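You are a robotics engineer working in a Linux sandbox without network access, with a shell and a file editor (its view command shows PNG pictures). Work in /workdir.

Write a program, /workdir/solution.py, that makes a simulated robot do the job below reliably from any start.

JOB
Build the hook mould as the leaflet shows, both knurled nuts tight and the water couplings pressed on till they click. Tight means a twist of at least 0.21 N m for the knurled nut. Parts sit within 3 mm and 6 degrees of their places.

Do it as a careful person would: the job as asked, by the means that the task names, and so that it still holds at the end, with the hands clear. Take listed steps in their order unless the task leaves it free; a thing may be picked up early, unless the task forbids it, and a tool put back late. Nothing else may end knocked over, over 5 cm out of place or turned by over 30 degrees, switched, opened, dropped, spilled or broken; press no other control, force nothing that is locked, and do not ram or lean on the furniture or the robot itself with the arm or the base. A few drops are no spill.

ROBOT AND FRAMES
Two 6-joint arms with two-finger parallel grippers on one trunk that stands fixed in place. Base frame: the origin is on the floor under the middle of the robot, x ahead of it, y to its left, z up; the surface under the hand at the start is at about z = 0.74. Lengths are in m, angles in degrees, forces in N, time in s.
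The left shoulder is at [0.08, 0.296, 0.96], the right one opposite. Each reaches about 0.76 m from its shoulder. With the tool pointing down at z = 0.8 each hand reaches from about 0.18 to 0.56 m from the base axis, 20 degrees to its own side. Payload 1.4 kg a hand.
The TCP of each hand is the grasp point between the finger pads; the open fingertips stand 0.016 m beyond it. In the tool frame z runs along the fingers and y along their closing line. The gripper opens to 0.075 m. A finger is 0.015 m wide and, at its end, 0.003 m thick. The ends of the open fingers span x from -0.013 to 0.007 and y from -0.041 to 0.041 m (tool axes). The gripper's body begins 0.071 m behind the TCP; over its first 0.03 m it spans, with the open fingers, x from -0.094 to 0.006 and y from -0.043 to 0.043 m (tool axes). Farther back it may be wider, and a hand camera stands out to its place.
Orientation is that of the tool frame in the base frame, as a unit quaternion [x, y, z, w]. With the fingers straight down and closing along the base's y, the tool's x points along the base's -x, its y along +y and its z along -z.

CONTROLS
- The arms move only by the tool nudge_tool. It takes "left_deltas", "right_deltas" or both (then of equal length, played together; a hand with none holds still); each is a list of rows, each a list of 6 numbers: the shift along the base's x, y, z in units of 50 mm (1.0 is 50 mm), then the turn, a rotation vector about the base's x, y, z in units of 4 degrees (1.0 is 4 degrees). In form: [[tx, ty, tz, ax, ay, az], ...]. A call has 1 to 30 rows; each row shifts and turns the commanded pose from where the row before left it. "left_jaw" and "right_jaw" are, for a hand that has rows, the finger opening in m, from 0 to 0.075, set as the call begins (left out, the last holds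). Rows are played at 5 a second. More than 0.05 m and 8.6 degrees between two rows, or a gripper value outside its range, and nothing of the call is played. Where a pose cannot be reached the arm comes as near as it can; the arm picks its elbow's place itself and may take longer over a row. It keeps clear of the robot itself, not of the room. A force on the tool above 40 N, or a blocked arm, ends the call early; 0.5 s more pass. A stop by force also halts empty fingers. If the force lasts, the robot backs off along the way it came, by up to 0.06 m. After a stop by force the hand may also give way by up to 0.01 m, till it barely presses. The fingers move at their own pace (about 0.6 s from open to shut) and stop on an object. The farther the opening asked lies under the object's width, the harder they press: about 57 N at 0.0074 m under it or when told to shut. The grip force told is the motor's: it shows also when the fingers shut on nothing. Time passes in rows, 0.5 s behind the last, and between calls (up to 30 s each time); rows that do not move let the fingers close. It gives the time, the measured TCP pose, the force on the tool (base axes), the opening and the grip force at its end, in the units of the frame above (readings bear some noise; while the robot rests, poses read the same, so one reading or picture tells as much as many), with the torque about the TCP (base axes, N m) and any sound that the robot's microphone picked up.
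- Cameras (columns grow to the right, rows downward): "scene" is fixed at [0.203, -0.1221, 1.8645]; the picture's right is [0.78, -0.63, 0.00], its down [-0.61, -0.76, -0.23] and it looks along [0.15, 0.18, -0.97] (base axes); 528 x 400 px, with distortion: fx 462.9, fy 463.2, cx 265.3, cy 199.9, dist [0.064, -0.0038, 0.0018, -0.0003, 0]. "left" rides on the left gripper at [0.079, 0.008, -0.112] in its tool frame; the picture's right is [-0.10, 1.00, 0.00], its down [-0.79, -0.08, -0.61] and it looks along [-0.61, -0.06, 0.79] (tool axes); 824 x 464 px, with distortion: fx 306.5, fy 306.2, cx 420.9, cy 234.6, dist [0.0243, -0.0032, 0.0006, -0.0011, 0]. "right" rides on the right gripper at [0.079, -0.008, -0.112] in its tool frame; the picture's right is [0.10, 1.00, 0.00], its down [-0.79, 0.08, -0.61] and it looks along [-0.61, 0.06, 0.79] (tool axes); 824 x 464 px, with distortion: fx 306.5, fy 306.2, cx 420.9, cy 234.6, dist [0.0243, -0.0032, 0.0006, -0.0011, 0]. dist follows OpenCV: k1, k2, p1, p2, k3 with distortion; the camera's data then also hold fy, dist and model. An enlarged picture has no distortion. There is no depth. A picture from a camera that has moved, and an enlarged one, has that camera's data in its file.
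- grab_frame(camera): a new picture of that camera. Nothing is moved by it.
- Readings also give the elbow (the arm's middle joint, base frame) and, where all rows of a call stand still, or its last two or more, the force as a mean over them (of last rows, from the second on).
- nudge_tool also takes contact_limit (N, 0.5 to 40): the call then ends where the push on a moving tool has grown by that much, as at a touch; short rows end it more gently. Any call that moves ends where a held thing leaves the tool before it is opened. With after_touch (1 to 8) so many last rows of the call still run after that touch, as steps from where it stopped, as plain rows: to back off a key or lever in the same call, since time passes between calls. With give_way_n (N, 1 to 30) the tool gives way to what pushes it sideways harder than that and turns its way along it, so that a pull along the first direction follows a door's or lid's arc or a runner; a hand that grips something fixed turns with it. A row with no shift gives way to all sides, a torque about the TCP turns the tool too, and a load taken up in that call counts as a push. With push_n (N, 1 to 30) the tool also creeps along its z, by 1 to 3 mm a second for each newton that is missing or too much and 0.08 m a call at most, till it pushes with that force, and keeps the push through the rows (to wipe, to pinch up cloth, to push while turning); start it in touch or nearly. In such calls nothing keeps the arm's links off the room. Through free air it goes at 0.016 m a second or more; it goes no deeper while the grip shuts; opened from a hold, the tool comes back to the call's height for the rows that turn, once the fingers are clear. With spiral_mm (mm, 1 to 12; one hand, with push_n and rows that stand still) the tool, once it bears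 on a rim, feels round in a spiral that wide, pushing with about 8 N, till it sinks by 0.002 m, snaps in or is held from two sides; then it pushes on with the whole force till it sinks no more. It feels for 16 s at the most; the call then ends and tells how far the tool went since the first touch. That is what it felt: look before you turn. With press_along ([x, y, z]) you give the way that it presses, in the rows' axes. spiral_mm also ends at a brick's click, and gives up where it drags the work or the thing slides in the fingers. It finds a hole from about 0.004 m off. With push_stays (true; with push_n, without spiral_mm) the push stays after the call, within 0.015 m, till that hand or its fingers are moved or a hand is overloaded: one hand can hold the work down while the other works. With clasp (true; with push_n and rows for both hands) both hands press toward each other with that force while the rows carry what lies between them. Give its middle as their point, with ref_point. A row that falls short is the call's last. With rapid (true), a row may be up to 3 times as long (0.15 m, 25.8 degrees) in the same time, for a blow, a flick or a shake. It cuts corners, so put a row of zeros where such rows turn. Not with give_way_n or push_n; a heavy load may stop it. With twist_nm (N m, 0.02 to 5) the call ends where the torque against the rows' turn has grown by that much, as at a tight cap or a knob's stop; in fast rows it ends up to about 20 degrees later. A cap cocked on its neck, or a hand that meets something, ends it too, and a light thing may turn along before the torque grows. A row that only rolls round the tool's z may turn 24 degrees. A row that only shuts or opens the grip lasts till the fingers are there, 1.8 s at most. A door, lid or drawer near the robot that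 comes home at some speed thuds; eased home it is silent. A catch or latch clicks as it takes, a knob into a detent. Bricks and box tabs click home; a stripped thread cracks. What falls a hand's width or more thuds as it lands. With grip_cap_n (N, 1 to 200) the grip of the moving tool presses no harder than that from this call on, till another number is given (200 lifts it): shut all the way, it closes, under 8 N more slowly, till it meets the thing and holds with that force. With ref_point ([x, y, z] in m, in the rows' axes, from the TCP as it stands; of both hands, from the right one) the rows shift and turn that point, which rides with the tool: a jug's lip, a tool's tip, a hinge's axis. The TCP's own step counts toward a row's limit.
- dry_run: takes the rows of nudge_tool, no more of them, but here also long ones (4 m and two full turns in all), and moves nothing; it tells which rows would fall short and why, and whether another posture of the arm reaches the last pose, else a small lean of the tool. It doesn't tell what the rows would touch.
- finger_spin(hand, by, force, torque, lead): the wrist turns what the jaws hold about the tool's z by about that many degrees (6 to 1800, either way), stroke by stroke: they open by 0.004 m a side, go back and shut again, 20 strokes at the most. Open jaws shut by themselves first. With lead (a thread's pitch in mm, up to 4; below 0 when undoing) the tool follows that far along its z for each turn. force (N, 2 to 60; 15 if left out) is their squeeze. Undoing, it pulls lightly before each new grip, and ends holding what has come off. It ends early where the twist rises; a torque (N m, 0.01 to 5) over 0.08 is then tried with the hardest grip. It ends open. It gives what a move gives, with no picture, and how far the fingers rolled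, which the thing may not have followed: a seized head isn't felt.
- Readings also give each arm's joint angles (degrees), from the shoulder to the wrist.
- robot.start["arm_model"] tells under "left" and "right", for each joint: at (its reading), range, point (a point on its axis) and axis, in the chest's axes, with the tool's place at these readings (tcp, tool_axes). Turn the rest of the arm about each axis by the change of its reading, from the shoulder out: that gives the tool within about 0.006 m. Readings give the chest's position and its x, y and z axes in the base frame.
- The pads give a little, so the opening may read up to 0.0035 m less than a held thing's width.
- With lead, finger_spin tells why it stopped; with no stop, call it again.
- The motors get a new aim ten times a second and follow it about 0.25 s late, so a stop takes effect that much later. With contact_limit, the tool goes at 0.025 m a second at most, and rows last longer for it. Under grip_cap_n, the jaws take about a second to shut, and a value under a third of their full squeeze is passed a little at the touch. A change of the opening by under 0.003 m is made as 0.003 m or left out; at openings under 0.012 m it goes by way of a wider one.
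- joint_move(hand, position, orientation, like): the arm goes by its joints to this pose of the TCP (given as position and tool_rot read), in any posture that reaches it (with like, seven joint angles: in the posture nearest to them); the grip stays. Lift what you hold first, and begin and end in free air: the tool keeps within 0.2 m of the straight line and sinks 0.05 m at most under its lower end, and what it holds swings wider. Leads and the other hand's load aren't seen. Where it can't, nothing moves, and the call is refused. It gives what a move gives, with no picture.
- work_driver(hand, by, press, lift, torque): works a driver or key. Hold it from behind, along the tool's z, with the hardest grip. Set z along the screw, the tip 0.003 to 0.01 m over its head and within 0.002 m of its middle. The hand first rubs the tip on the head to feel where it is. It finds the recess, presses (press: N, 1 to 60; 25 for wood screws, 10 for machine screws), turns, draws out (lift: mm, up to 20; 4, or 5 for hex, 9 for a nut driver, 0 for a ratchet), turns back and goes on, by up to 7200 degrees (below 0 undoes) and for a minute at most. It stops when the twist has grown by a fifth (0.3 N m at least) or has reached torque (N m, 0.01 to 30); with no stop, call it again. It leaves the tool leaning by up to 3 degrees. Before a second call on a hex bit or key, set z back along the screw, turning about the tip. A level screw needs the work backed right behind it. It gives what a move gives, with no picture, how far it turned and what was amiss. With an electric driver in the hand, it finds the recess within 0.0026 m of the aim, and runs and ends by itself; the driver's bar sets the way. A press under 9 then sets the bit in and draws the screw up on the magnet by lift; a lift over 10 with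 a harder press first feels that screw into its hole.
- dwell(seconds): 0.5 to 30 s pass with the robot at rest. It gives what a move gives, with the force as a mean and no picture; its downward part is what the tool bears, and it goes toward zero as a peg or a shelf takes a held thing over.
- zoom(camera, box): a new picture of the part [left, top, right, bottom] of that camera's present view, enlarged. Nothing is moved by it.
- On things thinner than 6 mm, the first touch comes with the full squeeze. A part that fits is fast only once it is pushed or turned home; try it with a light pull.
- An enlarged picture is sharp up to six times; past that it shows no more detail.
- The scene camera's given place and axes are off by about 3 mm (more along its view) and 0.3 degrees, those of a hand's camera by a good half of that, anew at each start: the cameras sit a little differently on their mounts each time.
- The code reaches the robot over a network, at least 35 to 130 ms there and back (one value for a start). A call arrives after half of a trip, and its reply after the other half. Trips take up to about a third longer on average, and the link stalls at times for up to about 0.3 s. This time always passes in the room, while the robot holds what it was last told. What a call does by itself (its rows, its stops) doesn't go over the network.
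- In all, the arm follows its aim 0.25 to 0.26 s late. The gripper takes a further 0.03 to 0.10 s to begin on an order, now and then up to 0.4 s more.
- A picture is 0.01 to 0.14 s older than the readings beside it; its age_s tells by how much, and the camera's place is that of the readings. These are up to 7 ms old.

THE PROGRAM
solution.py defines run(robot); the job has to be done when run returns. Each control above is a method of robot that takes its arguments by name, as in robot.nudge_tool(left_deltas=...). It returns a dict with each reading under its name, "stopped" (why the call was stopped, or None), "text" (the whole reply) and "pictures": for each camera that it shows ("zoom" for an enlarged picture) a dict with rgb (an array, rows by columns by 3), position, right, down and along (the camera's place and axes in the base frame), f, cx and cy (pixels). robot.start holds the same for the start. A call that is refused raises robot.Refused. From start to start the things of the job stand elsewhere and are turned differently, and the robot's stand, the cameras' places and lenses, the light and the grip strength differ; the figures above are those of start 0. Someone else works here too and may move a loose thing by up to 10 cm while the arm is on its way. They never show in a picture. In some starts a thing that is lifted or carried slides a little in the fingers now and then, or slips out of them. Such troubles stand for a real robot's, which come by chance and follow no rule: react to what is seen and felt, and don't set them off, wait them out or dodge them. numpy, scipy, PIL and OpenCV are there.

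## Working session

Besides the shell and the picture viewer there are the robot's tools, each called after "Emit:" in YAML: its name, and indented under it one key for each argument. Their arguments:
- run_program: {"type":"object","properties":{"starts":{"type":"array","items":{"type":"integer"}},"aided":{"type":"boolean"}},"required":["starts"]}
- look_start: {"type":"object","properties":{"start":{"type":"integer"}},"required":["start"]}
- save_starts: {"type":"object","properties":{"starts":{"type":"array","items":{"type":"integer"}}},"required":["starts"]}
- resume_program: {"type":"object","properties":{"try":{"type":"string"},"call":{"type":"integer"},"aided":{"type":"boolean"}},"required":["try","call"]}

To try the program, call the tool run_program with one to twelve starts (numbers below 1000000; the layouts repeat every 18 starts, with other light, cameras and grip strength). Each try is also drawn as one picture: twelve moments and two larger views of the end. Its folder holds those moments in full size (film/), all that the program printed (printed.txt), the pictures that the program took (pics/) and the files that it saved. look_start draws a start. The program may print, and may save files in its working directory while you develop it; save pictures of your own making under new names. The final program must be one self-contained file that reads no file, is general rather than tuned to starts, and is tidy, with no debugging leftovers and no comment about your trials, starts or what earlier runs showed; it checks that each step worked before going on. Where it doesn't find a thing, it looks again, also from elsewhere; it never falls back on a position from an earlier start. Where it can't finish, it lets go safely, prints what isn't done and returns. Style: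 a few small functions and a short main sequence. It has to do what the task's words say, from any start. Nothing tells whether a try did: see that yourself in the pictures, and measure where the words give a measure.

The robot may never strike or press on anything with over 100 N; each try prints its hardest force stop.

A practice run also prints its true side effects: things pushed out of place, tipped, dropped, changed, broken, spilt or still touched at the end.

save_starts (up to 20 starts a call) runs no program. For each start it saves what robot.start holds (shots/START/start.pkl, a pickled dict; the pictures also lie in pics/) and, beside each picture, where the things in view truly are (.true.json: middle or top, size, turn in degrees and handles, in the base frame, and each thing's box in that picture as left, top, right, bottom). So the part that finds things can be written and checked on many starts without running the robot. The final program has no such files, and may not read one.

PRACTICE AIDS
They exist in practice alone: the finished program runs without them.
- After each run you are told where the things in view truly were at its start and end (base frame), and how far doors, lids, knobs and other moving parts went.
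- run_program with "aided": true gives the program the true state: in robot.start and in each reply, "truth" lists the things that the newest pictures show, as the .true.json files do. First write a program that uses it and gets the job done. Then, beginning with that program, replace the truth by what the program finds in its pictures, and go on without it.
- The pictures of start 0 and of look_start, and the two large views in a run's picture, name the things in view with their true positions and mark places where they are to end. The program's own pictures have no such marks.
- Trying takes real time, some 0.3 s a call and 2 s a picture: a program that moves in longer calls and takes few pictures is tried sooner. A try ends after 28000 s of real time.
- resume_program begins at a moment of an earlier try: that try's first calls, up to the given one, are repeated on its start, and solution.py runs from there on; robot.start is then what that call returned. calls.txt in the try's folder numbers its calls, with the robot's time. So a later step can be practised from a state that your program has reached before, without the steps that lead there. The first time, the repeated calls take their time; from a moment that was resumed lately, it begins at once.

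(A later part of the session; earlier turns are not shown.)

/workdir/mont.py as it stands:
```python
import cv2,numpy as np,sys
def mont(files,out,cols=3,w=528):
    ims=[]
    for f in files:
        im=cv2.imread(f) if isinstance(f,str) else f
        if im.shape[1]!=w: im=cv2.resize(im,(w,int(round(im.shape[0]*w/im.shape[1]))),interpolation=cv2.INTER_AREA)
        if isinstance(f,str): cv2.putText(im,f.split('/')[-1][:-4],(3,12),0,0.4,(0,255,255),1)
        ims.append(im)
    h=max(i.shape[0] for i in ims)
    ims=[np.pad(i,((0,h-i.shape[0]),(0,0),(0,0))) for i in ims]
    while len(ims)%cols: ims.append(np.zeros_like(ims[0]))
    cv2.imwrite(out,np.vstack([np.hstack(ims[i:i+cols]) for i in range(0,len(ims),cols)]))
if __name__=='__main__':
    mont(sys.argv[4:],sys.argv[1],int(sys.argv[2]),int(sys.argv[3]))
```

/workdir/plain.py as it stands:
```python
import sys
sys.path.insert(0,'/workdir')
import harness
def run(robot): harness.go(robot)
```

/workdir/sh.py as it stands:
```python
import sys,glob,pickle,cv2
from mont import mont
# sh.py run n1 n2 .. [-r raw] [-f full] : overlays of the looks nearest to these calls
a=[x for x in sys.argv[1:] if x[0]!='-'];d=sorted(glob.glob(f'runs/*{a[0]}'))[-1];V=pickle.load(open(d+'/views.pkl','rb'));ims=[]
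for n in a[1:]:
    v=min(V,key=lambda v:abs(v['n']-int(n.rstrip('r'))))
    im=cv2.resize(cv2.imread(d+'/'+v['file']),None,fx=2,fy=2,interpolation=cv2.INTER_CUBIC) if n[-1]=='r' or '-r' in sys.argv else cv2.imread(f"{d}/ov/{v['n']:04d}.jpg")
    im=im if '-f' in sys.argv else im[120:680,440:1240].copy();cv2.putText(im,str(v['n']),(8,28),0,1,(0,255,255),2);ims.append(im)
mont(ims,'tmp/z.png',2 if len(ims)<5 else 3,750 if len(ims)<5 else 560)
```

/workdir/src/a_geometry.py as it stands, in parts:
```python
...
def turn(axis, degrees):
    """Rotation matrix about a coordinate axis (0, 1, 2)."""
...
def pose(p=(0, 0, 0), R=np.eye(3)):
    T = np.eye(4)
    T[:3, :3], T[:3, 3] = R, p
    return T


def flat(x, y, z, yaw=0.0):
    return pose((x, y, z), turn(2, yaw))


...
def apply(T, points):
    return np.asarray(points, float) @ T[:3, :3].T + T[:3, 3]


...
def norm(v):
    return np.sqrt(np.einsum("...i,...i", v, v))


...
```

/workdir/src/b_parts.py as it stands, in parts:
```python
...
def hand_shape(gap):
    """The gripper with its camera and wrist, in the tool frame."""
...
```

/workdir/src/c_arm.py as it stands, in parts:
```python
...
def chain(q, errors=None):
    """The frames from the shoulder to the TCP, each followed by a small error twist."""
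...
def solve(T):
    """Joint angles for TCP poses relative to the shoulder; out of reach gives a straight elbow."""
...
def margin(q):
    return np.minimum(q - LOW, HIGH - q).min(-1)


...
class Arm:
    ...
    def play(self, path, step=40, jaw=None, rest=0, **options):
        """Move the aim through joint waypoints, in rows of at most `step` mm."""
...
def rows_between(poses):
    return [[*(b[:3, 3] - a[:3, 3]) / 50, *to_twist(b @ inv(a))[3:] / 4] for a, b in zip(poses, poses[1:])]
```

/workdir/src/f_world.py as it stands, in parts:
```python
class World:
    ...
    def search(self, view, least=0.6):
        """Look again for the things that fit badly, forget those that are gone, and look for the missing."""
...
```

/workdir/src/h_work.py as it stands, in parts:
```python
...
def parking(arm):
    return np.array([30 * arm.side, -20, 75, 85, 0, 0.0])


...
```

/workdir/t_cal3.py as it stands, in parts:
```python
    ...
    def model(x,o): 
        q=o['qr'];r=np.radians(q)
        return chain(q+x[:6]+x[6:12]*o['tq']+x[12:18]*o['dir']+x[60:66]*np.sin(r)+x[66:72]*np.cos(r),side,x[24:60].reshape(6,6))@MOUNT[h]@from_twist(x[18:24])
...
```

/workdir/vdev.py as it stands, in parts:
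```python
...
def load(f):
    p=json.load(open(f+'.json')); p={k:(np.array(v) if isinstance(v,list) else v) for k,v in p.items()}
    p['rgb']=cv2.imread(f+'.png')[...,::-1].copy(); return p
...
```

View /workdir/tmp/z.png

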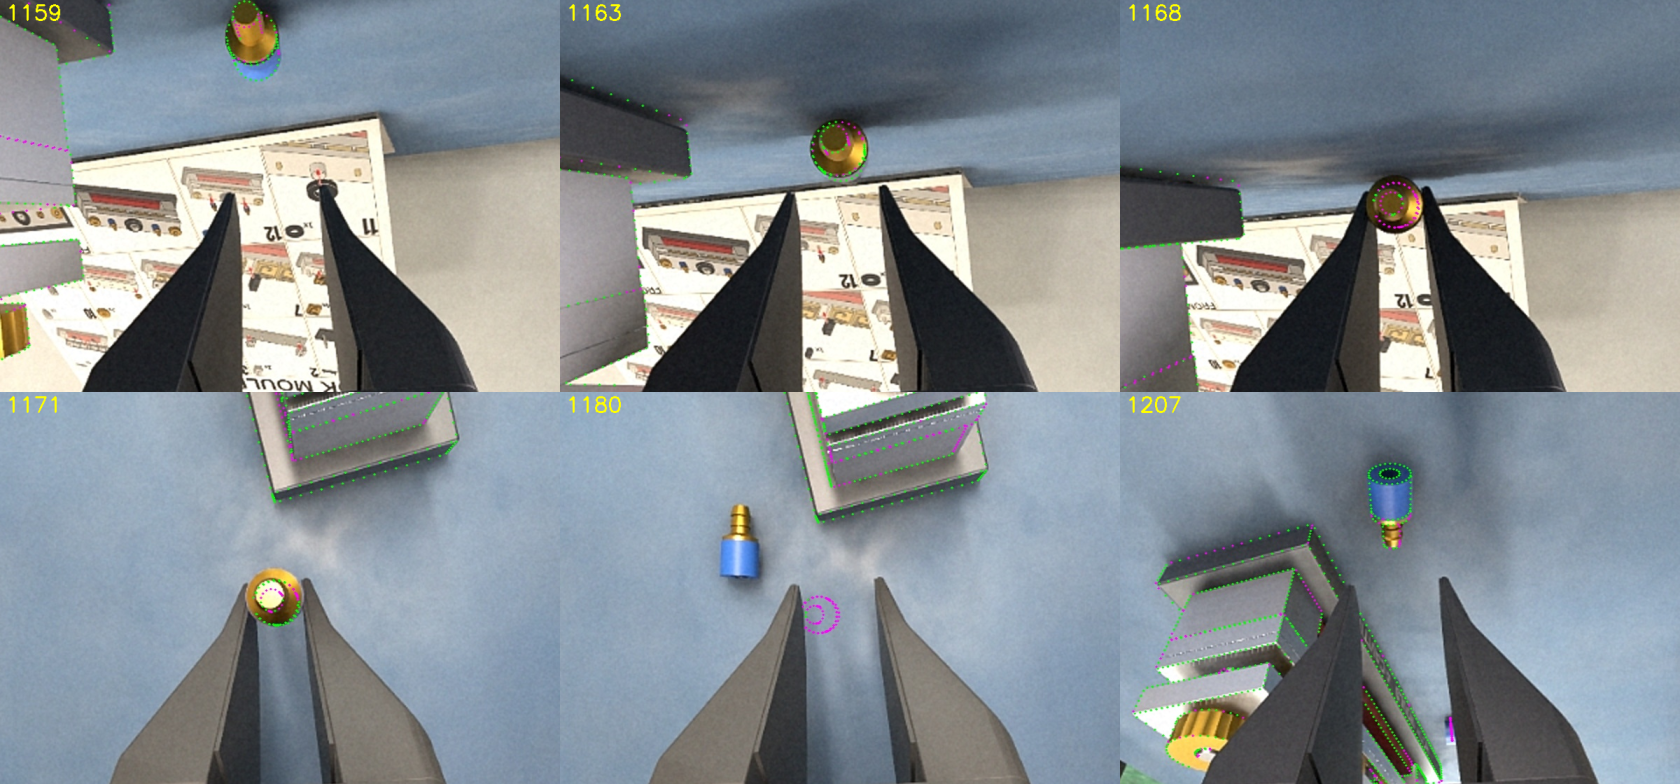

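```bash
cd /workdir && grep -E "short|body" runs/025_start3/log.txt | sed 's/^[0-9]* *//' | sed -E 's/[0-9.]+/N/g' | cut -c1-200 | sort | uniq -c | sort -rn | head -5; grep -E "short|PLAN" runs/025_start3/log.txt | awk '/PLAN/{p=$0;n=0;next} n++==0{print p; print}' | cut -c1-260 | head -24; python3 - <<'EOF'
from vdev import *
import re
FT=pickle.load(open('runs/025_start3/ft.pkl','rb'))
S={int(l.split()[0]) for l in open('runs/025_start3/log.txt') if 'short' in l}
last=-9
for n,a,aim,q,*_ in FT:
    if n in S:
        if n-last>3:
            F=chain(q);G=chain(aim);print(n,a,q.round(),'wrist',F[5][:3,3].round(),'tcp',F[-1][:3,3].round(),'cam',apply(F[-1],(79,0,-112)).round(),'back',apply(F[-1],(-94,0,-85)).round(),'aim tcp',G[-1][:3,3].round())
        last=n
EOF
```

```text
    117 ! nudge_tool None right hand out of reach, approached as far as the arm can: row N (row N: joint N at its end (N is at the shoulder); short by N m and N degrees)
     90 ! nudge_tool None right hand out of reach, approached as far as the arm can: row N (row N: the arm would meet the other arm; short by N m and N degrees)
     89 ! nudge_tool None left hand out of reach, approached as far as the arm can: row N (row N: the arm would meet the other arm; short by N m and N degrees)
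     59 ! nudge_tool None right hand out of reach, approached as far as the arm can: row N (row N: the arm would meet the robot's body; short by N m and N degrees)
     31 ! nudge_tool None left hand out of reach, approached as far as the arm can: row N (row N: the arm can't take that pose from this posture; short by N m and N degrees)
201 PLAN left spring (211.0 -148.0) cost 0.09 w 15.60 tilt 0 to (362.0 -18.5)  tilt 0
209   ! nudge_tool None right hand out of reach, approached as far as the arm can: row 4 (row 4: the arm would meet the robot's body; short by 0.012 m and 6.0 degrees)
225 PLAN left spring (210.5 -149.6) cost 0.08 w 15.60 tilt 0 to (362.0 -18.5)  tilt 0
226   ! nudge_tool None left hand out of reach, approached as far as the arm can: row 12 (row 12: the arm would meet the robot's body; short by 0.005 m and 7.0 degrees)
408 PLAN right insert (212.5 -211.7) cost 0.44 w 48 tilt 0 to (356.0 -136.2)  tilt 0
415   ! nudge_tool stopped in row 5 (right hand): the arm was blocked (arm near the robot's body); the commanded pose is now the measured one right hand out of reach, approached as far as the arm can: row 5 (row 5: the arm would meet the robot's body; short by
430 PLAN right insert (212.5 -211.1) cost 0.43 w 48 tilt 0 to (355.6 -136.1)  tilt 0
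432   ! nudge_tool None right hand out of reach, approached as far as the arm can: row 2 (row 2: the arm would meet the robot's body; short by 0.006 m and 1.0 degrees)
443 PLAN right insert (213.3 -210.3) cost 0.41 w 48 tilt 0 to (356.3 -136.0)  tilt 0
444   ! nudge_tool None left hand out of reach, approached as far as the arm can: row 3 (row 3: joint 4 at its end (1 is at the shoulder); short by 0.024 m and 4.0 degrees)
456 PLAN right insert (231.1 68.8) cost 0.34 w 48 tilt 0 to (356.8 -135.8)  tilt 0
457   ! nudge_tool None left hand out of reach, approached as far as the arm can: row 1 (row 1: joint 4 at its end (1 is at the shoulder); short by 0.033 m and 5.0 degrees)
730 PLAN right insert (199.4 42.7) cost 0.42 w 48 tilt 0 to (355.9 -136.4)  tilt 0
736   ! nudge_tool None right hand out of reach, approached as far as the arm can: row 9 (row 9: the arm would meet the other arm; short by 0.02 m and 8.0 degrees)
737 PLAN right insert (229.9 79.6) cost 0.50 w 48 tilt 0 to (356.2 -136.5)  tilt 0
752   ! nudge_tool None right hand out of reach, approached as far as the arm can: row 1 (row 1: the arm would meet the other arm; short by 0.017 m and 0.0 degrees) | the right forearm leant on something, up to 9 N
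798 PLAN right insert (353.6 85.4) cost 10.27 w 62 tilt 10 to (269.2 75.4) stage 0>0 tilt 10
801   ! nudge_tool None right hand out of reach, approached as far as the arm can: row 3 (row 3: the arm would meet the other arm; short by 0.01 m and 2.0 degrees)
803 PLAN left insert (367.8 93.0) cost 55.81 w 47.30 tilt 55 to (462.5 37.5) stage 180>90 tilt 35
804   ! nudge_tool None right hand out of reach, approached as far as the arm can: row 2 (row 2: the arm would meet the other arm; short by 0.04 m and 5.0 degrees)
810 PLAN left insert (213.9 -209.2) cost 55.67 w 35.30 tilt 55 to (486.9 -21.7) stage 180>90 tilt 35
811   ! nudge_tool None left hand out of reach, approached as far as the arm can: row 1 (row 1: the arm would meet the other arm; short by 0.003 m and 1.0 degrees)
852 PLAN left insert (214.5 -209.0) cost 55.91 w 35.30 tilt 50 to (472.4 24.5) stage 180>90 tilt 40
853   ! nudge_tool None left hand out of reach, approached as far as the arm can: row 1 (row 1: the arm would meet the other arm; short by 0.021 m and 4.0 degrees) | the left forearm leant on something, up to 5 N
209 right [ 32.   1. 132.  53.  -8.  64.] wrist [200. 125.  65.] tcp [135. 158. -91.] cam [ 89. 194.  33.] back [227. 102. -24.] aim tcp [124. 163. -99.]
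226 left [-68.  45.  72.  59.   3. -11.] wrist [ 172. -425.   53.] tcp [ 143. -401. -115.] cam [ 103. -326.   -7.] back [ 197. -473.  -25.] aim tcp [ 132. -455. -139.]
416 right [ 21.  -5. 141.  50.  -3.  48.] wrist [188.  72.  55.] tcp [ 129.   93. -106.] cam [ 73. 129.  14.] back [222.  49. -31.] aim tcp [118.  96. -92.]
424 right [ 34. -12. 139.  53.   4.  17.] wrist [163. 108.  85.] tcp [127.  86. -82.] cam [47. 71. 28.] back [214. 117.   5.] aim tcp [156.  67. -76.]
432 right [ 38. -27. 147.  56.   7.  55.] wrist [116.  91.  88.] tcp [ 96.  93. -83.] cam [  7. 123.  17.] back [174.  71.  15.] aim tcp [ 141.   87. -141.]
474 right [50. 33. 90. 61.  1. 35.] wrist [253. 305.  62.] tcp [ 205.  283. -101.] cam [133. 269.  15.] back [298. 313. -21.] aim tcp [290. 162. -96.]
507 right [ 94.   7. 127. -16.  61. -22.] wrist [-23. 333.  96.] tcp [128. 381.  29.] cam [ 52. 270.   4.] back [ 34. 409. 110.] aim tcp [  -6.  109. -140.]
682 right [ 54. -23. 163.   5.  12.  36.] wrist [ 94. 131.  33.] tcp [ 141.  178. -126.] cam [ 21. 130. -80.] back [175. 165.  -5.] aim tcp [ -29.  -44. -214.]
689 right [ 55. -24. 118.  27.  19.  79.] wrist [129. 186. 246.] tcp [222. 296. 151.] cam [ 88. 295. 180.] back [222. 191. 222.] aim tcp [ 49.  87. 718.]
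695 right [ 83. -23. 166. -10.  56.  71.] wrist [ 20. 163.  32.] tcp [144. 231. -65.] cam [  9. 230. -84.] back [115. 166.  40.] aim tcp [ 211. -354. -279.]
736 right [ 50.  13. 114.  57.   1.  26.] wrist [197. 233.  82.] tcp [150. 204. -81.] cam [ 82. 180.  36.] back [239. 248.  -2.] aim tcp [168.  38. -88.]
752 right [62. 51. 74. 61.  1. 40.] wrist [215. 399.   2.] tcp [ 168.  366. -161.] cam [ 99. 348. -44.] back [258. 409. -83.] aim tcp [290. 164. -94.]
780 right [58. 34. 87. 33. 12.  2.] wrist [231. 375.  82.] tcp [278. 386. -84.] cam [193. 298. -22.] back [289. 434.  33.] aim tcp [ 172.  398. -157.]
794 right [ 66.  99.  19. -71.  32.  77.] wrist [239. 528. -51.] tcp [338. 621.  54.] cam [213. 647.   5.] back [325. 514. -14.] aim tcp [281. 374. -86.]
801 right [ 50.  55.  50.  74. -11. -22.] wrist [313. 376.  71.] tcp [276. 356. -96.] cam [267. 267.   7.] back [317. 434.  -5.] aim tcp [ 281.  364. -113.]
847 left [-48.  57.  14.  87.  10.  59.] wrist [ 320. -357.  216.] tcp [ 357. -385.   51.] cam [ 371. -271.  126.] back [ 313. -433.  159.] aim tcp [ 308. -359.   15.]
889 left [-52.  55.  18.  70.  -0.  63.] wrist [ 311. -391.  217.] tcp [ 393. -432.   72.] cam [ 388. -313.  140.] back [ 318. -471.  166.] aim tcp [ 444. -370.   72.]
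899 left [-47.  34.  48.  66.   7.  67.] wrist [ 300. -325.  250.] tcp [ 368. -367.   97.] cam [ 376. -250.  167.] back [ 298. -404.  197.] aim tcp [-156.   71.  138.]
935 left [-34.  51.  18.  63.  -2.  29.] wrist [ 403. -276.  257.] tcp [ 498. -308.  117.] cam [ 410. -206.  143.] back [ 465. -345.  234.] aim tcp [ 297. -405.  184.]
939 left [-34.  54.  14.  62.  -4.  29.] wrist [ 409. -279.  255.] tcp [ 511. -310.  120.] cam [ 420. -210.  140.] back [ 473. -347.  235.] aim tcp [ 497. -303.  112.]
984 left [58. 17. 74. 88. 20. 38.] wrist [182. 294. 234.] tcp [191. 252.  68.] cam [ 87. 241. 155.] back [251. 299. 169.] aim tcp [210. 103. 133.]
989 left [-19.  29.  86.  31.  25.  28.] wrist [ 412. -144.  123.] tcp [ 450. -212.  -30.] cam [ 376. -101.    1.] back [ 462. -220.   96.] aim tcp [ 135. -507. -140.]
996 left [-12.  65.  18.  57.  17.  23.] wrist [ 530. -116.  149.] tcp [ 597. -164.   -2.] cam [494. -78.  24.] back [ 600. -175.  125.] aim tcp [188. 108. 225.]
1029 right [  2.  15. 121.  50. -47. 117.] wrist [295.  11.  47.] tcp [302. 161. -39.] cam [352. 127.  85.] back [263.  40. -38.] aim tcp [130.  65.   7.]
1043 right [ 17.  -9. 140.  55.  -8.  68.] wrist [187.  57.  70.] tcp [134. 109. -85.] cam [103. 158.  39.] back [204.  27. -18.] aim tcp [ 140.   87. -140.]
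1091 right [ 15. -17. 140.  64.  -6.  19.] wrist [166.  45.  95.] tcp [ 98.  59. -62.] cam [37. 57. 61.] back [203.  46.   7.] aim tcp [146. -33. -77.]
```

```bash
cd /workdir && cp solution.py plain.py && cat > solution.py <<'EOF'
import sys
sys.path.insert(0,'/workdir')
from vdev import *
import re
def run(robot):
    arms=[Arm(robot,n) for n in ('left','right')]
    for a in arms[::-1]: a.play([parking(a)],jaw=60)
    out=[]
    for a in arms:
        q0=np.array([0,0,100,70,0,0.])
        a.play([q0])
        for i in range(130):
            y=RANDOM.uniform(-200,330)*a.side;z=RANDOM.choice([760,760,820,900,1000]);yaw=RANDOM.uniform(-130,60)*a.side;tilt=RANDOM.choice([0,0,0,-20,20,40])
            Ts=[inv(a.model.shoulder)@flat(x,y,z,yaw)@pose(R=turn(1,180-tilt)) for x in np.arange(380,110,-10)]
            Q=solve(np.array(Ts));ok=np.cumprod(margin(Q)>1).astype(bool)
            if ok.sum()<8: continue
            Ts=[chain(a.aim)[-1],chain((a.aim+Q[0])/2)[-1]]+Ts[:ok.sum()]
            r=robot.dry_run(**{a.name+'_deltas':rows_between(Ts)})
            out.append((a.name,Q[ok],r['text']))
        a.play([parking(a)])
    pickle.dump(out,open('dry.pkl','wb'))
EOF
```

```text
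(no output)
```

Emit:
run_program:
  starts: [3]

```text
start 3: the program ran to its end; ended at 26 s after 185 calls; force stops 0; side effects: none; picture: runs/034_start3/film.png
truly, at the start (base frame, m): mould base middle [0.346, -0.063, 0.789], turned -93.0 degrees; spacer block middle [0.378, 0.405, 0.755], turned -50.0 degrees; return spring middle [0.226, -0.025, 0.75], turned -40.0 degrees; spacer block middle [0.315, -0.242, 0.755], turned -110.0 degrees; return spring middle [0.198, -0.141, 0.75], turned -174.0 degrees; ejector plate middle [0.484, -0.079, 0.767], turned -86.0 degrees; pocket plate middle [0.461, 0.182, 0.748], turned -90.0 degrees; cavity insert middle [0.219, 0.074, 0.748], turned 150.0 degrees; cavity insert middle [0.335, 0.155, 0.748], turned 140.0 degrees; cavity insert middle [0.198, -0.204, 0.748], turned 162.0 degrees; cavity insert middle [0.355, -0.415, 0.748], turned -79.0 degrees; runner bar middle [0.39, 0.145, 0.748], turned -170.0 degrees; cover plate middle [0.496, -0.318, 0.751], turned -99.0 degrees; sprue bush middle [0.548, -0.084, 0.755], turned 26.0 degrees; locating ring middle [0.394, -0.334, 0.745], turned -133.0 degrees; knurled nut middle [0.554, 0.189, 0.747], turned 167.0 degrees
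truly, at the end (base frame, m): mould base middle [0.346, -0.063, 0.789], turned -93.0 degrees; spacer block middle [0.378, 0.405, 0.755], turned -50.0 degrees; return spring middle [0.226, -0.025, 0.75], turned -40.0 degrees; spacer block middle [0.315, -0.242, 0.755], turned -110.0 degrees; return spring middle [0.198, -0.141, 0.75], turned -174.0 degrees; ejector plate middle [0.484, -0.079, 0.767], turned -86.0 degrees; pocket plate middle [0.461, 0.182, 0.748], turned -90.0 degrees; cavity insert middle [0.219, 0.074, 0.748], turned 150.0 degrees; cavity insert middle [0.335, 0.155, 0.748], turned 140.0 degrees; cavity insert middle [0.198, -0.204, 0.748], turned 162.0 degrees; cavity insert middle [0.355, -0.415, 0.748], turned -79.0 degrees; runner bar middle [0.39, 0.145, 0.748], turned -170.0 degrees; cover plate middle [0.496, -0.318, 0.751], turned -99.0 degrees; sprue bush middle [0.548, -0.084, 0.755], turned 26.0 degrees; locating ring middle [0.394, -0.334, 0.745], turned -133.0 degrees; knurled nut middle [0.554, 0.189, 0.747], turned 167.0 degrees
```

```bash
cd /workdir && cp plain.py solution.py && python3 - <<'EOF'
from vdev import *
D=pickle.load(open('runs/034_start3/dry.pkl','rb'));print(len(D))
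for d in D[:4]: print(d[2][:400],'\n')
EOF
```

```text
179
left hand would fall short: row 12, 13, 14, 15, 16, 17, 18, 19, 20, 21, 22, 23, 24, 25, 26, 27, 28 (row 12: the arm would meet the robot's body; short by 0.006 m and 0.0 degrees; no clear posture reaches the last pose from here) 

left hand would fall short: row 19, 20, 21, 22, 23 (row 19: the arm would meet the robot's body; short by 0.013 m and 0.0 degrees; no clear posture reaches the last pose from here) 

left hand would fall short: row 21, 22, 23, 24, 25, 26, 27, 28 (row 21: the arm would meet the robot's body; short by 0.01 m and 0.0 degrees; no clear posture reaches the last pose from here) 

left hand would fall short: row 18, 19, 20, 21, 22, 23, 24, 25, 26 (row 18: the arm would meet the robot's body; short by 0.005 m and 0.0 degrees; no clear posture reaches the last pose from here) 
```

```bash
cd /workdir && cat > t_body.py <<'EOF'
from vdev import *
import re
D=pickle.load(open('runs/034_start3/dry.pkl','rb'))
H=np.vstack(hand_shape(60).corners)
free=[];hit=[]
for name,Q,t in D:
    sh=pose((60,300*(1 if name=='left' else -1),960));s=1 if name=='left' else -1
    m=re.search(r'\(row (\d+): ([^;]*)',t)
    n=int(m.group(1))-3 if m else len(Q)
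    if n<0: continue
    for i,q in enumerate(Q[:n+1]):
        F=[sh@f for f in chain(q)];P=apply(F[-1],H)*(1,s,1)
        rec=(P,F[4][:3,3]*(1,s,1),q)
        if i<n: free.append(rec)
        elif 'body' in m.group(2): hit.append(rec)
        else: print(m.group(2),q.round())
print(len(free),len(hit))
def pen(P,p):
    # rounded box about the trunk: front x0, half width y0, radius r
    x0,y0,r=p
    d=np.c_[P[:,0]-(x0-r),np.abs(P[:,1])-(y0-r)]
    return (norm(np.maximum(d,0))+np.minimum(d.max(1),0)-r).min()
for P,w,q in sorted(hit,key=lambda h:h[0][h[0][:,0].argmin(),1])[::3]:
    k=P[:,0].argmin();print(P[k].round(),H[k],w.round(),q.round())
import itertools
best=[]
for p in itertools.product(range(90,170,5),range(120,260,10),(0,40,80)):
    a=np.array([pen(h[0],p) for h in hit]);best.append((np.std(a)+abs(a.mean())*.2,p,a.mean(),a.max(),a.min()))
print(sorted(best)[:4])
EOF
python3 t_body.py
```

```text
3138 133
[ 162. -163.  859.] [  94.  -22. -140.] [ 277. -121. 1005.] [63. 57. 70. 55. 20. 94.]
[ 154. -136.  901.] [  94.  -22. -116.] [252. -21. 974.] [ 59.  42. 107.  22. -18. 115.]
[ 164. -108.  843.] [-94. -58. -54.] [ 236.  -28. 1003.] [-62.  38. 107.  21.  14.  44.]
[152. -68. 895.] [  8.  58. -75.] [ 222. -103. 1060.] [68. 43. 83. 55. -0. -7.]
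[150. -62. 807.] [  94.  -22. -140.] [215. -60. 975.] [-67.  45. 102.  -3. -18. -22.]
[170. -39. 859.] [  94.   22. -140.] [ 284.    3. 1005.] [-53.  38. 107.  33. -20. -82.]
[127. -25. 901.] [  94.   22. -116.] [269.  21. 975.] [-53.  39. 115.  30.  20. -81.]
[157. -13. 859.] [  94.  -22. -140.] [ 264.  -26. 1002.] [-58.  40. 103.  20. -11. -31.]
[ 83.  -9. 960.] [  94.   22. -140.] [ 223.    3. 1060.] [-61.  24. 113.  42.  -0. -75.]
[162.   5. 862.] [-94. -58. -54.] [245.  98. 986.] [-47.  26. 135.   1.  36.  61.]
[153.   8. 901.] [  94.  -22. -116.] [257. 114. 975.] [ 43.  28. 136.  14. -20.  97.]
[140.  13. 895.] [-94.  58. -75.] [ 216.   23. 1060.] [ 61.  21. 119.  41.  -0. -63.]
[ -23.   24. 1047.] [  94.  -22. -140.] [  68.    8. 1229.] [88.  4. 98. 84. 40. 99.]
[159.  33. 862.] [-94.  58. -54.] [201. 162. 981.] [ 44.  17. 153. -18. -30. -43.]
[153.  36. 895.] [  8.  58. -75.] [ 225.    7. 1060.] [ 61.  24. 114.  42.  -0. -10.]
[162.  42. 918.] [   5.   38. -210.] [242.  60. 987.] [ -53.   30.  128.   38.  -37. -115.]
[162.  46. 859.] [  94.   22. -140.] [ 271.   57. 1002.] [ 49.  30. 121.  12.  12.  35.]
[142.  65. 960.] [  94.   22. -140.] [ 233.  -41. 1060.] [ 63.  32. 100.  47.   0.   5.]
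[160.  71. 858.] [-94. -58. -75.] [ 230.   60. 1033.] [-55.  20. 127.  46. -15.  45.]
[163.  85. 835.] [-94.  58. -75.] [ 238.  100. 1000.] [ 48.  22. 136.  22.  -0. -71.]
[110.  99. 901.] [  94.   22. -116.] [269.  75. 973.] [-47.  33. 126.  34.  15. -49.]
[153. 106. 859.] [  94.  -22. -140.] [ 211.   28. 1001.] [-61.  29. 124.   7.   1.   4.]
[164. 112. 813.] [  8. -58. -54.] [246.  14. 972.] [-57.  38. 117.  43.  -8.  24.]
[132. 117. 900.] [  94.   22. -140.] [ 239.   28. 1000.] [ 57.  31. 120.  29.   0.   8.]
[162. 125. 843.] [-94.  58. -54.] [ 240.  190. 1005.] [ 31.  12. 149.  14. -20. -77.]
[ 35. 133. 938.] [-94.  58. -75.] [  99.  106. 1112.] [ 79. -11. 140.  68.  11. -31.]
[109. 143. 900.] [  94.   22. -140.] [ 237.   88. 1000.] [ 50.  23. 133.  23.   0.  18.]
[ 95. 161. 960.] [  94.   22. -140.] [ 230.  196. 1060.] [-31.  -3. 147.  36.  -0. -55.]
[ 53. 170. 919.] [  94.   22. -140.] [ 165.  167. 1064.] [-52. -11. 153.  26. -16. -53.]
[157. 183. 867.] [  94.  -22. -140.] [ 208.  214. 1034.] [-30.  -3. 156. -11. -13. -16.]
[111. 187. 900.] [  94.  -22. -140.] [ 236.  124. 1000.] [-45.  19. 140.  20.  -0.  -9.]
[ 94. 194. 900.] [  94.  -22. -140.] [ 232.  178. 1000.] [-35.  13. 149.  17.  -0. -20.]
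[ 113.  207. 1041.] [  94.  -22. -116.] [ 238.  310. 1113.] [ -3. -16. 143.  66. -15.  47.]
[162. 214. 835.] [  8.  58. -75.] [ 229.  175. 1000.] [ 37.  13. 150.  17.  -0. -42.]
[140. 217. 960.] [  94.   22. -140.] [ 234.  114. 1060.] [ 47.   9. 135.  37.  -0. -10.]
[105. 225. 900.] [  94.   22. -140.] [ 241.  256. 1000.] [-14.   9. 155.  15.  -0. -35.]
[168. 245. 835.] [-94. -58. -75.] [ 238.  277. 1000.] [ -7.   8. 157.  15.   0.  99.]
[152. 257. 859.] [  94.  -22. -140.] [ 244.  224. 1001.] [-23.  11. 152.  -3.   3.   8.]
[162. 263. 859.] [  94.  -22. -140.] [ 260.  265. 1001.] [-10.  12. 151.  -3.   1.   1.]
[143. 277. 807.] [  94.  -22. -140.] [182. 252. 974.] [-22.  11. 169. -38.  12.  15.]
[156. 290. 888.] [  8. -58. -75.] [ 209.  285. 1065.] [ -6. -16. 156.  34.  19.  72.]
[138. 316. 961.] [  94.  -22. -116.] [ 312.  323. 1031.] [ -5.  14. 138.  49.  -2.   5.]
[ 88. 341. 947.] [  94.   22. -140.] [ 119.  289. 1119.] [ 11. -53. 157.  45. -26. -36.]
[146. 352. 867.] [  94.  -22. -140.] [ 188.  306. 1039.] [  3. -16. 164.   2.  27.  38.]
[154. 369. 807.] [  94.   22. -140.] [205. 341. 978.] [-16.  12. 164. -29. -25. -33.]
[(np.float64(33.11657574140996), (140, 250, 0), np.float64(1.7098336606743907), np.float64(98.75209393115071), np.float64(-163.464718869644)), (np.float64(33.39375059305084), (145, 250, 0), np.float64(-2.8808853647264208), np.float64(97.44700747059517), np.float64(-168.464718869644)), (np.float64(33.70582293038792), (145, 240, 0), np.float64(-1.7895796903936783), np.float64(104.51123219721502), np.float64(-168.464718869644)), (np.float64(33.87140055385898), (140, 240, 0), np.float64(2.81386054049024), np.float64(108.3759097447275), np.float64(-163.464718869644))]
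```

```bash
cd /workdir && cat >> t_body.py <<'EOF'
print('envelope')
S=hand_shape(60).skin[::3]
def skin(rec,s=None):
    return rec[0]
P=np.vstack([f[0] for f in free])
ys=np.arange(-200,420,40)
print('z\\y ',ys+20)
for z in range(740,1160,25):
    m=(P[:,2]>=z)&(P[:,2]<z+25)
    print(z,np.array([P[m&(P[:,1]>=y)&(P[:,1]<y+40),0].min(initial=999) for y in ys]).astype(int))
def gap(P,p):
    xa,za,xb,yb,rs=p
    a=np.maximum(P[:,0]-xa,P[:,2]-za);b=np.maximum(P[:,0]-xb,np.abs(P[:,1])-yb);c=np.maximum(np.hypot(P[:,0]-60,P[:,1]-300)-rs,P[:,2]-1050)
    return np.minimum(np.minimum(a,b),c).min()
best=[]
FP=[f[0] for f in free if f[0][:,0].min()<200]
for p in itertools.product((160,168,175),(890,910,930,950),(110,130,150),(60,100,140),(90,110)):
    a=np.array([gap(h[0],p) for h in hit]);b=np.array([gap(f,p) for f in FP[::3]]);best.append(((a>0).sum()*8+(b<0).sum(),p,(a>0).sum(),(b<0).sum()))
print(sorted(best)[:6])
p=sorted(best)[0][1]
for P,w,q in hit:
    if gap(P,p)>0: k=P[:,0].argmin();print(round(gap(P,p)),P[k].round(),H[k],w.round(),q.round())
EOF
python3 t_body.py | sed -n '/envelope/,$p'
```

```text
envelope
z\y  [-180 -140 -100  -60  -20   20   60  100  140  180  220  260  300  340  380  420]
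740 [267 210 176 189 165 163 159 155 157 182 158 191 180 205 206 999]
765 [247 171 172 171 174 169 168 164 166 171 166 165 178 205 177 190]
790 [228 157 168 159 171 167 169 169 172 159 163 153 171 172 163 182]
815 [201 173 171 162 171 167 169 166 172 168 171 167 175 181 189 999]
840 [171 191 173 174 157 164 170 163 172 173 167 161 173 166 166 999]
865 [188 188 103  97  93  93  86  88  87 103  94 113 152 104 122 264]
890 [188 163 103  87  93  80  73  73  73  70  93 103 149 104 122 264]
915 [201  91 -19 -27  35 105 102  69 -28 -20  89  96 172 106 153 176]
940 [253  78 -34 -43  28 105  31  56 -43 -35  76 111 134  97 124 999]
965 [230 132  47  38  28   9   0  39  -3  -9  78 111 114 133 207 999]
990 [999 128  32  23  40   3  -7 -11  23 -17  87 111 107 126 216 999]
1015 [999 205 100 121   8   1  44  63  25  26  25 179 144 152 193 999]
1040 [999  -8 133 -23  -6 -13  17  70 -23  26 -10 121  98 131 153 179]
1065 [999 103 119  45  75  -3  -8  -7  76  -4  15 117  30 131 158 179]
1090 [999 100 124  58  37 -11 -16 -15  70 -11   7 113  26  62 155 190]
1115 [999 999  59 100  43  59  66  44  33  23  23  32  59  90 160 999]
1140 [999 191 999 158  18  59   7 108  33  23  23  32  59  90 236 999]
[(np.int64(186), (175, 890, 110, 60, 90), np.int64(1), np.int64(178)), (np.int64(195), (175, 890, 110, 100, 90), np.int64(1), np.int64(187)), (np.int64(195), (175, 910, 110, 60, 90), np.int64(0), np.int64(195)), (np.int64(202), (175, 890, 110, 60, 110), np.int64(1), np.int64(194)), (np.int64(203), (168, 910, 110, 60, 90), np.int64(5), np.int64(163)), (np.int64(203), (175, 890, 130, 60, 90), np.int64(1), np.int64(195))]
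0 [139.  35. 903.] [-94. -58. -54.] [ 218.  101. 1064.] [-52.   8. 134.  28.  17.  60.]
```

```bash
cd /workdir; for s in 0 4; do sed -n '/MARK spring/,/MARK pocket/p' runs/033_start$s/log.txt | grep -E "look|PRINT|ended|seated|feel" | cut -c1-125 | sed 's/np.float64//g' | head -24; done; python3 - <<'EOF'
from vdev import *
ims=[]
for r in ('033_start0','033_start4'):
    V=pickle.load(open(f'runs/{r}/views.pkl','rb'))
    S=[v for v in V if v['held'] is not None and v['bodies'][v['held']][0]=='spring']
    i0=V.index(S[0]) if 0 else [i for i,v in enumerate(V) if v is S[0]][0]
    for v in [V[i0-2],V[i0-1],S[0],S[2]]:
        raw=cv2.imread(f"runs/{r}/{v['file']}");ov=cv2.imread(f"runs/{r}/ov/{v['n']:04d}.jpg")
        x,y=415,205 if v is not V[i0-2] else 175
        ims.append(np.vstack([cv2.resize(raw[y-45:y+45,x-45:x+45],None,fx=2.4,fy=2.4,interpolation=cv2.INTER_CUBIC),cv2.resize(ov[2*y-90:2*y+90,2*x-90:2*x+90],(216,216))]))
cv2.imwrite('tmp/z.png',np.hstack(ims))
EOF
```

```text
175   look l 0.77/609 hand (-0.4 -0.6 -0.6 0.3 -0.1 0.0) spring 0.79/28 true(-0.1 -0.5 0.5 0.0 0.0)
177   look l 0.78/607 hand (0.5 -0.0 -0.1 0.0 0.0 0.1) spring 0.80/31 true(-0.1 -0.7 0.5 0.0 0.0)
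180   look l 0.77/609 hand (-0.2 0.1 0.0 0.0 0.0 -0.1) spring 0.71/34 true(-0.1 -1.0 0.5 0.0 0.0)
183    feel 0.71 [(0.65), (0.65)] (0.2 -0.1 -1.8 0.3 9.6 -0.0)
183   look l 0.74/596 hand (0.5 -1.2 1.0 -0.0 0.0 -0.2) spring 0.68/33 true(-0.2 -0.1 -1.7 0.0 -8.1)
186    feel 0.65 [(0.61)] (0.1 -0.1 -0.1 -0.0 0.1 0.0)
186   look l 0.73/601 hand (-0.6 -0.8 0.2 -0.1 0.1 0.2) spring 0.61/33 true(0.1 -1.4 -1.4 0.0 8.5) cover plate:0.29
190    feel 0.61 [(0.61)] (0.1 -0.1 -0.1 -0.0 0.1 0.0)
190   look l 0.73/619 hand (0.6 0.6 -0.5 -0.1 -0.1 -0.1) spring 0.62/33 true(0.6 -0.8 -1.4 0.0 9.8) cover plate:0.33
192    feel 0.61 [(0.61)] (0.0 -0.0 -0.0 -0.0 -0.0 0.0)
192   look l 0.72/619 hand (0.6 0.7 -0.3 -0.0 -0.0 -0.0) spring 0.61/33 true(0.2 -0.7 -1.4 0.0 9.8) cover plate:0.33
205    ended 1.83
209   look l 0.75/588 hand (-0.1 -2.0 1.0 -0.0 0.1 0.1) spring 0.74/28 true(0.2 1.0 1.3 0.0 -7.7) cover plate:0.45
209    seated 0.74 0.57 (0.1 -0.3 -0.7 -7.3 2.4 0.2)
212   look r 0.72/876 hand (0.7 -0.7 1.3 0.1 0.1 0.1) spring 0.70/29 true(1.2 0.8 0.5 0.0 0.0)
214   look r 0.69/843 hand (-1.1 -0.1 -0.2 0.1 0.0 0.2) spring 0.62/31 true(1.2 0.6 0.5 0.0 0.0) wooden block:0.40
217   look r 0.68/766 hand (0.3 0.1 -0.2 0.0 0.1 -0.0) spring 0.44/32 true(0.3 -0.4 0.5 0.0 0.0) spring:0.44
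220 PRINT stopped in row 7 (right hand): the held thing left the tool; the commanded pose is now the measured one
225   look r 0.71/1255 hand (-0.0 0.1 1.1 0.2 0.1 -0.0)
228   look l 0.73/665 hand (0.1 -0.4 -0.3 -0.1 0.1 0.2) spring 0.77/39 true(1.5 0.7 0.2 0.0 0.0)
230   look l 0.70/554 hand (1.1 1.8 0.1 -0.2 0.2 -0.1) spring 0.78/35 true(0.6 1.8 0.2 0.0 0.0)
235   look l 0.76/501 hand (0.3 -2.3 -0.2 0.3 -0.2 0.0) spring 0.68/31 true(3.7 -2.1 1.2 0.0 0.0)
238    feel 0.68 [(0.85)] (-0.5 -0.1 -0.5 -0.0 0.3 -0.0)
238   look l 0.72/1196 hand (1.4 -2.1 0.7 0.3 0.1 -0.1) spring 0.85/31 true(0.6 1.3 -3.5 0.0 177.6) insert:0.45
169   look l 0.65/850 hand (1.3 -1.0 0.1 0.1 0.1 0.1) spring 0.78/29 true(1.2 -0.8 0.5 0.0 0.0) coupling:0.19
172   look l 0.65/880 hand (0.2 -0.3 -0.2 0.1 -0.1 0.2) spring 0.74/31 true(1.1 -0.8 0.5 0.0 0.0)
175   look l 0.64/870 hand (-0.4 -0.1 0.4 -0.0 0.0 -0.0) spring 0.73/33 true(0.6 -0.0 0.5 0.0 0.0) insert:0.42
179    feel 0.73 [(0.57), (0.58)] (0.3 -0.2 -1.8 -0.7 8.3 0.0)
179   look l 0.74/809 hand (1.8 -0.0 -0.3 -0.0 -0.2 -0.4) spring 0.63/33 true(0.6 -0.3 -1.8 0.0 -6.9) spacer:0.42
183    feel 0.58 [(0.56)] (-0.0 0.0 -0.0 0.0 0.3 -0.0)
183   look l 0.74/779 hand (-1.0 -1.3 1.0 0.1 -0.1 0.1) spring 0.56/33 true(0.1 -1.1 -1.1 0.0 8.9)
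188    feel 0.56 [(0.6)] (0.0 0.1 -0.1 -0.0 0.2 0.0)
188   look l 0.73/805 hand (0.8 1.3 -0.8 -0.1 -0.0 -0.1) spring 0.60/33 true(-0.0 -0.7 -1.9 0.0 8.7)
190    feel 0.60 [(0.49), (0.41)] (0.0 -0.0 -0.0 -0.0 0.3 0.0)
190   look l 0.73/800 hand (0.2 0.1 -0.1 -0.0 0.1 -0.0) spring 0.53/33 true(0.3 -0.5 -1.8 0.0 8.7)
204    ended 2.47
208   look l 0.74/769 hand (-0.7 -0.9 0.8 0.2 -0.1 -0.0) spring 0.74/28 true(-0.1 -0.5 -1.3 0.0 -2.4) cover plate:0.33
208    seated 0.74 2.23 (-0.1 0.2 1.8 -2.0 1.3 0.0)
210   look l 0.52/520 hand (0.3 0.4 -0.1 -0.1 0.1 0.1) spring 0.71/29 true(-1.0 2.9 0.5 0.0 0.0) base:0.25 spacer:0.43 ejecto
214   look l 0.48/637 hand (-0.1 0.0 -1.4 -0.1 -0.1 -0.0) spring 0.56/31 true(-2.5 3.7 0.5 0.0 0.0) base:0.26 spacer:0.33 eje
223   look l 0.50/610 hand (0.8 -0.3 -0.4 0.1 0.2 -0.1) spring 0.43/32 true(-2.5 3.7 1.5 0.0 0.0) base:0.37 spacer:0.28 eject
227    feel 0.43 [(0.52)] (0.1 -0.1 0.0 0.0 -0.0 0.0)
227   look l 0.74/871 hand (1.0 1.2 -0.1 -0.3 -0.1 0.2) spring 0.46/25 true(-0.6 3.8 2.7 0.0 -0.0)
231    feel 0.52 [(0.51)] (0.0 -0.1 -0.1 0.0 0.1 0.0)
231   look l 0.73/846 hand (1.4 -1.0 1.9 0.2 0.0 -0.2) spring 0.50/26 true(-0.6 3.3 2.2 0.0 -0.2)
239    feel 0.51 [(0.41), (0.58)] (2.9 -0.6 -5.6 -0.1 8.1 0.1)
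239   look l 0.74/846 hand (-0.2 0.7 -1.0 -0.2 -0.0 -0.0) spring 0.59/34 true(-1.0 -1.4 -1.7 0.0 -8.1)
242    feel 0.58 [(0.58)] (0.1 -0.0 -0.2 -0.0 0.2 0.0)
```

View /workdir/tmp/z.png

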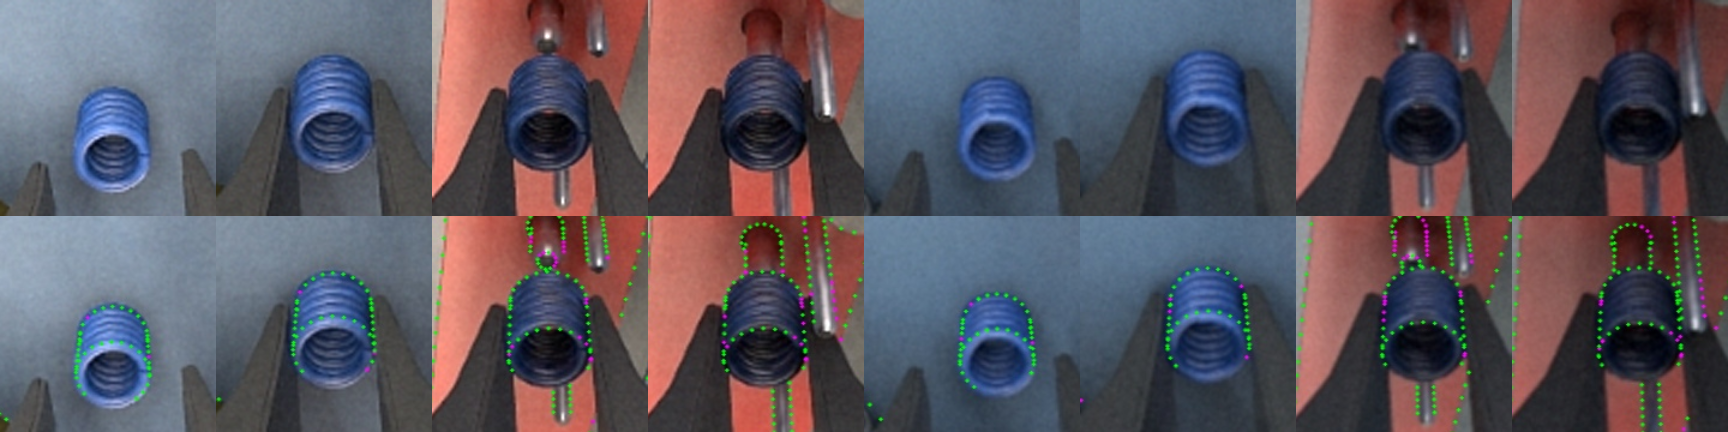

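```bash
cd /workdir && python3 sh.py 033_start4 208 210 -f; python3 - <<'EOF'
import re,glob,numpy as np
for r in sorted(glob.glob('/workdir/runs/033_*')+glob.glob('/workdir/runs/025_*')):
    s=[(float(m.group(1)),int(m.group(2))) for m in re.finditer(r'look \w ([\d.]+)/(\d+)',open(r+'/log.txt').read())]
    s=np.array(s);big=s[s[:,1]>300,0];print(r[-10:],len(s),np.percentile(big,[1,5,25,50,75]).round(2))
EOF
```

```text
025_start0 121 [0.53 0.64 0.7  0.72 0.75]
025_start1 53 [0.47 0.66 0.71 0.74 0.75]
025_start2 139 [0.51 0.58 0.67 0.69 0.72]
025_start3 177 [0.23 0.46 0.66 0.7  0.73]
025_start4 123 [0.51 0.63 0.7  0.72 0.73]
025_start6 117 [0.54 0.65 0.7  0.72 0.73]
033_start0 245 [0.53 0.61 0.68 0.71 0.74]
033_start4 161 [0.51 0.65 0.69 0.71 0.73]
```

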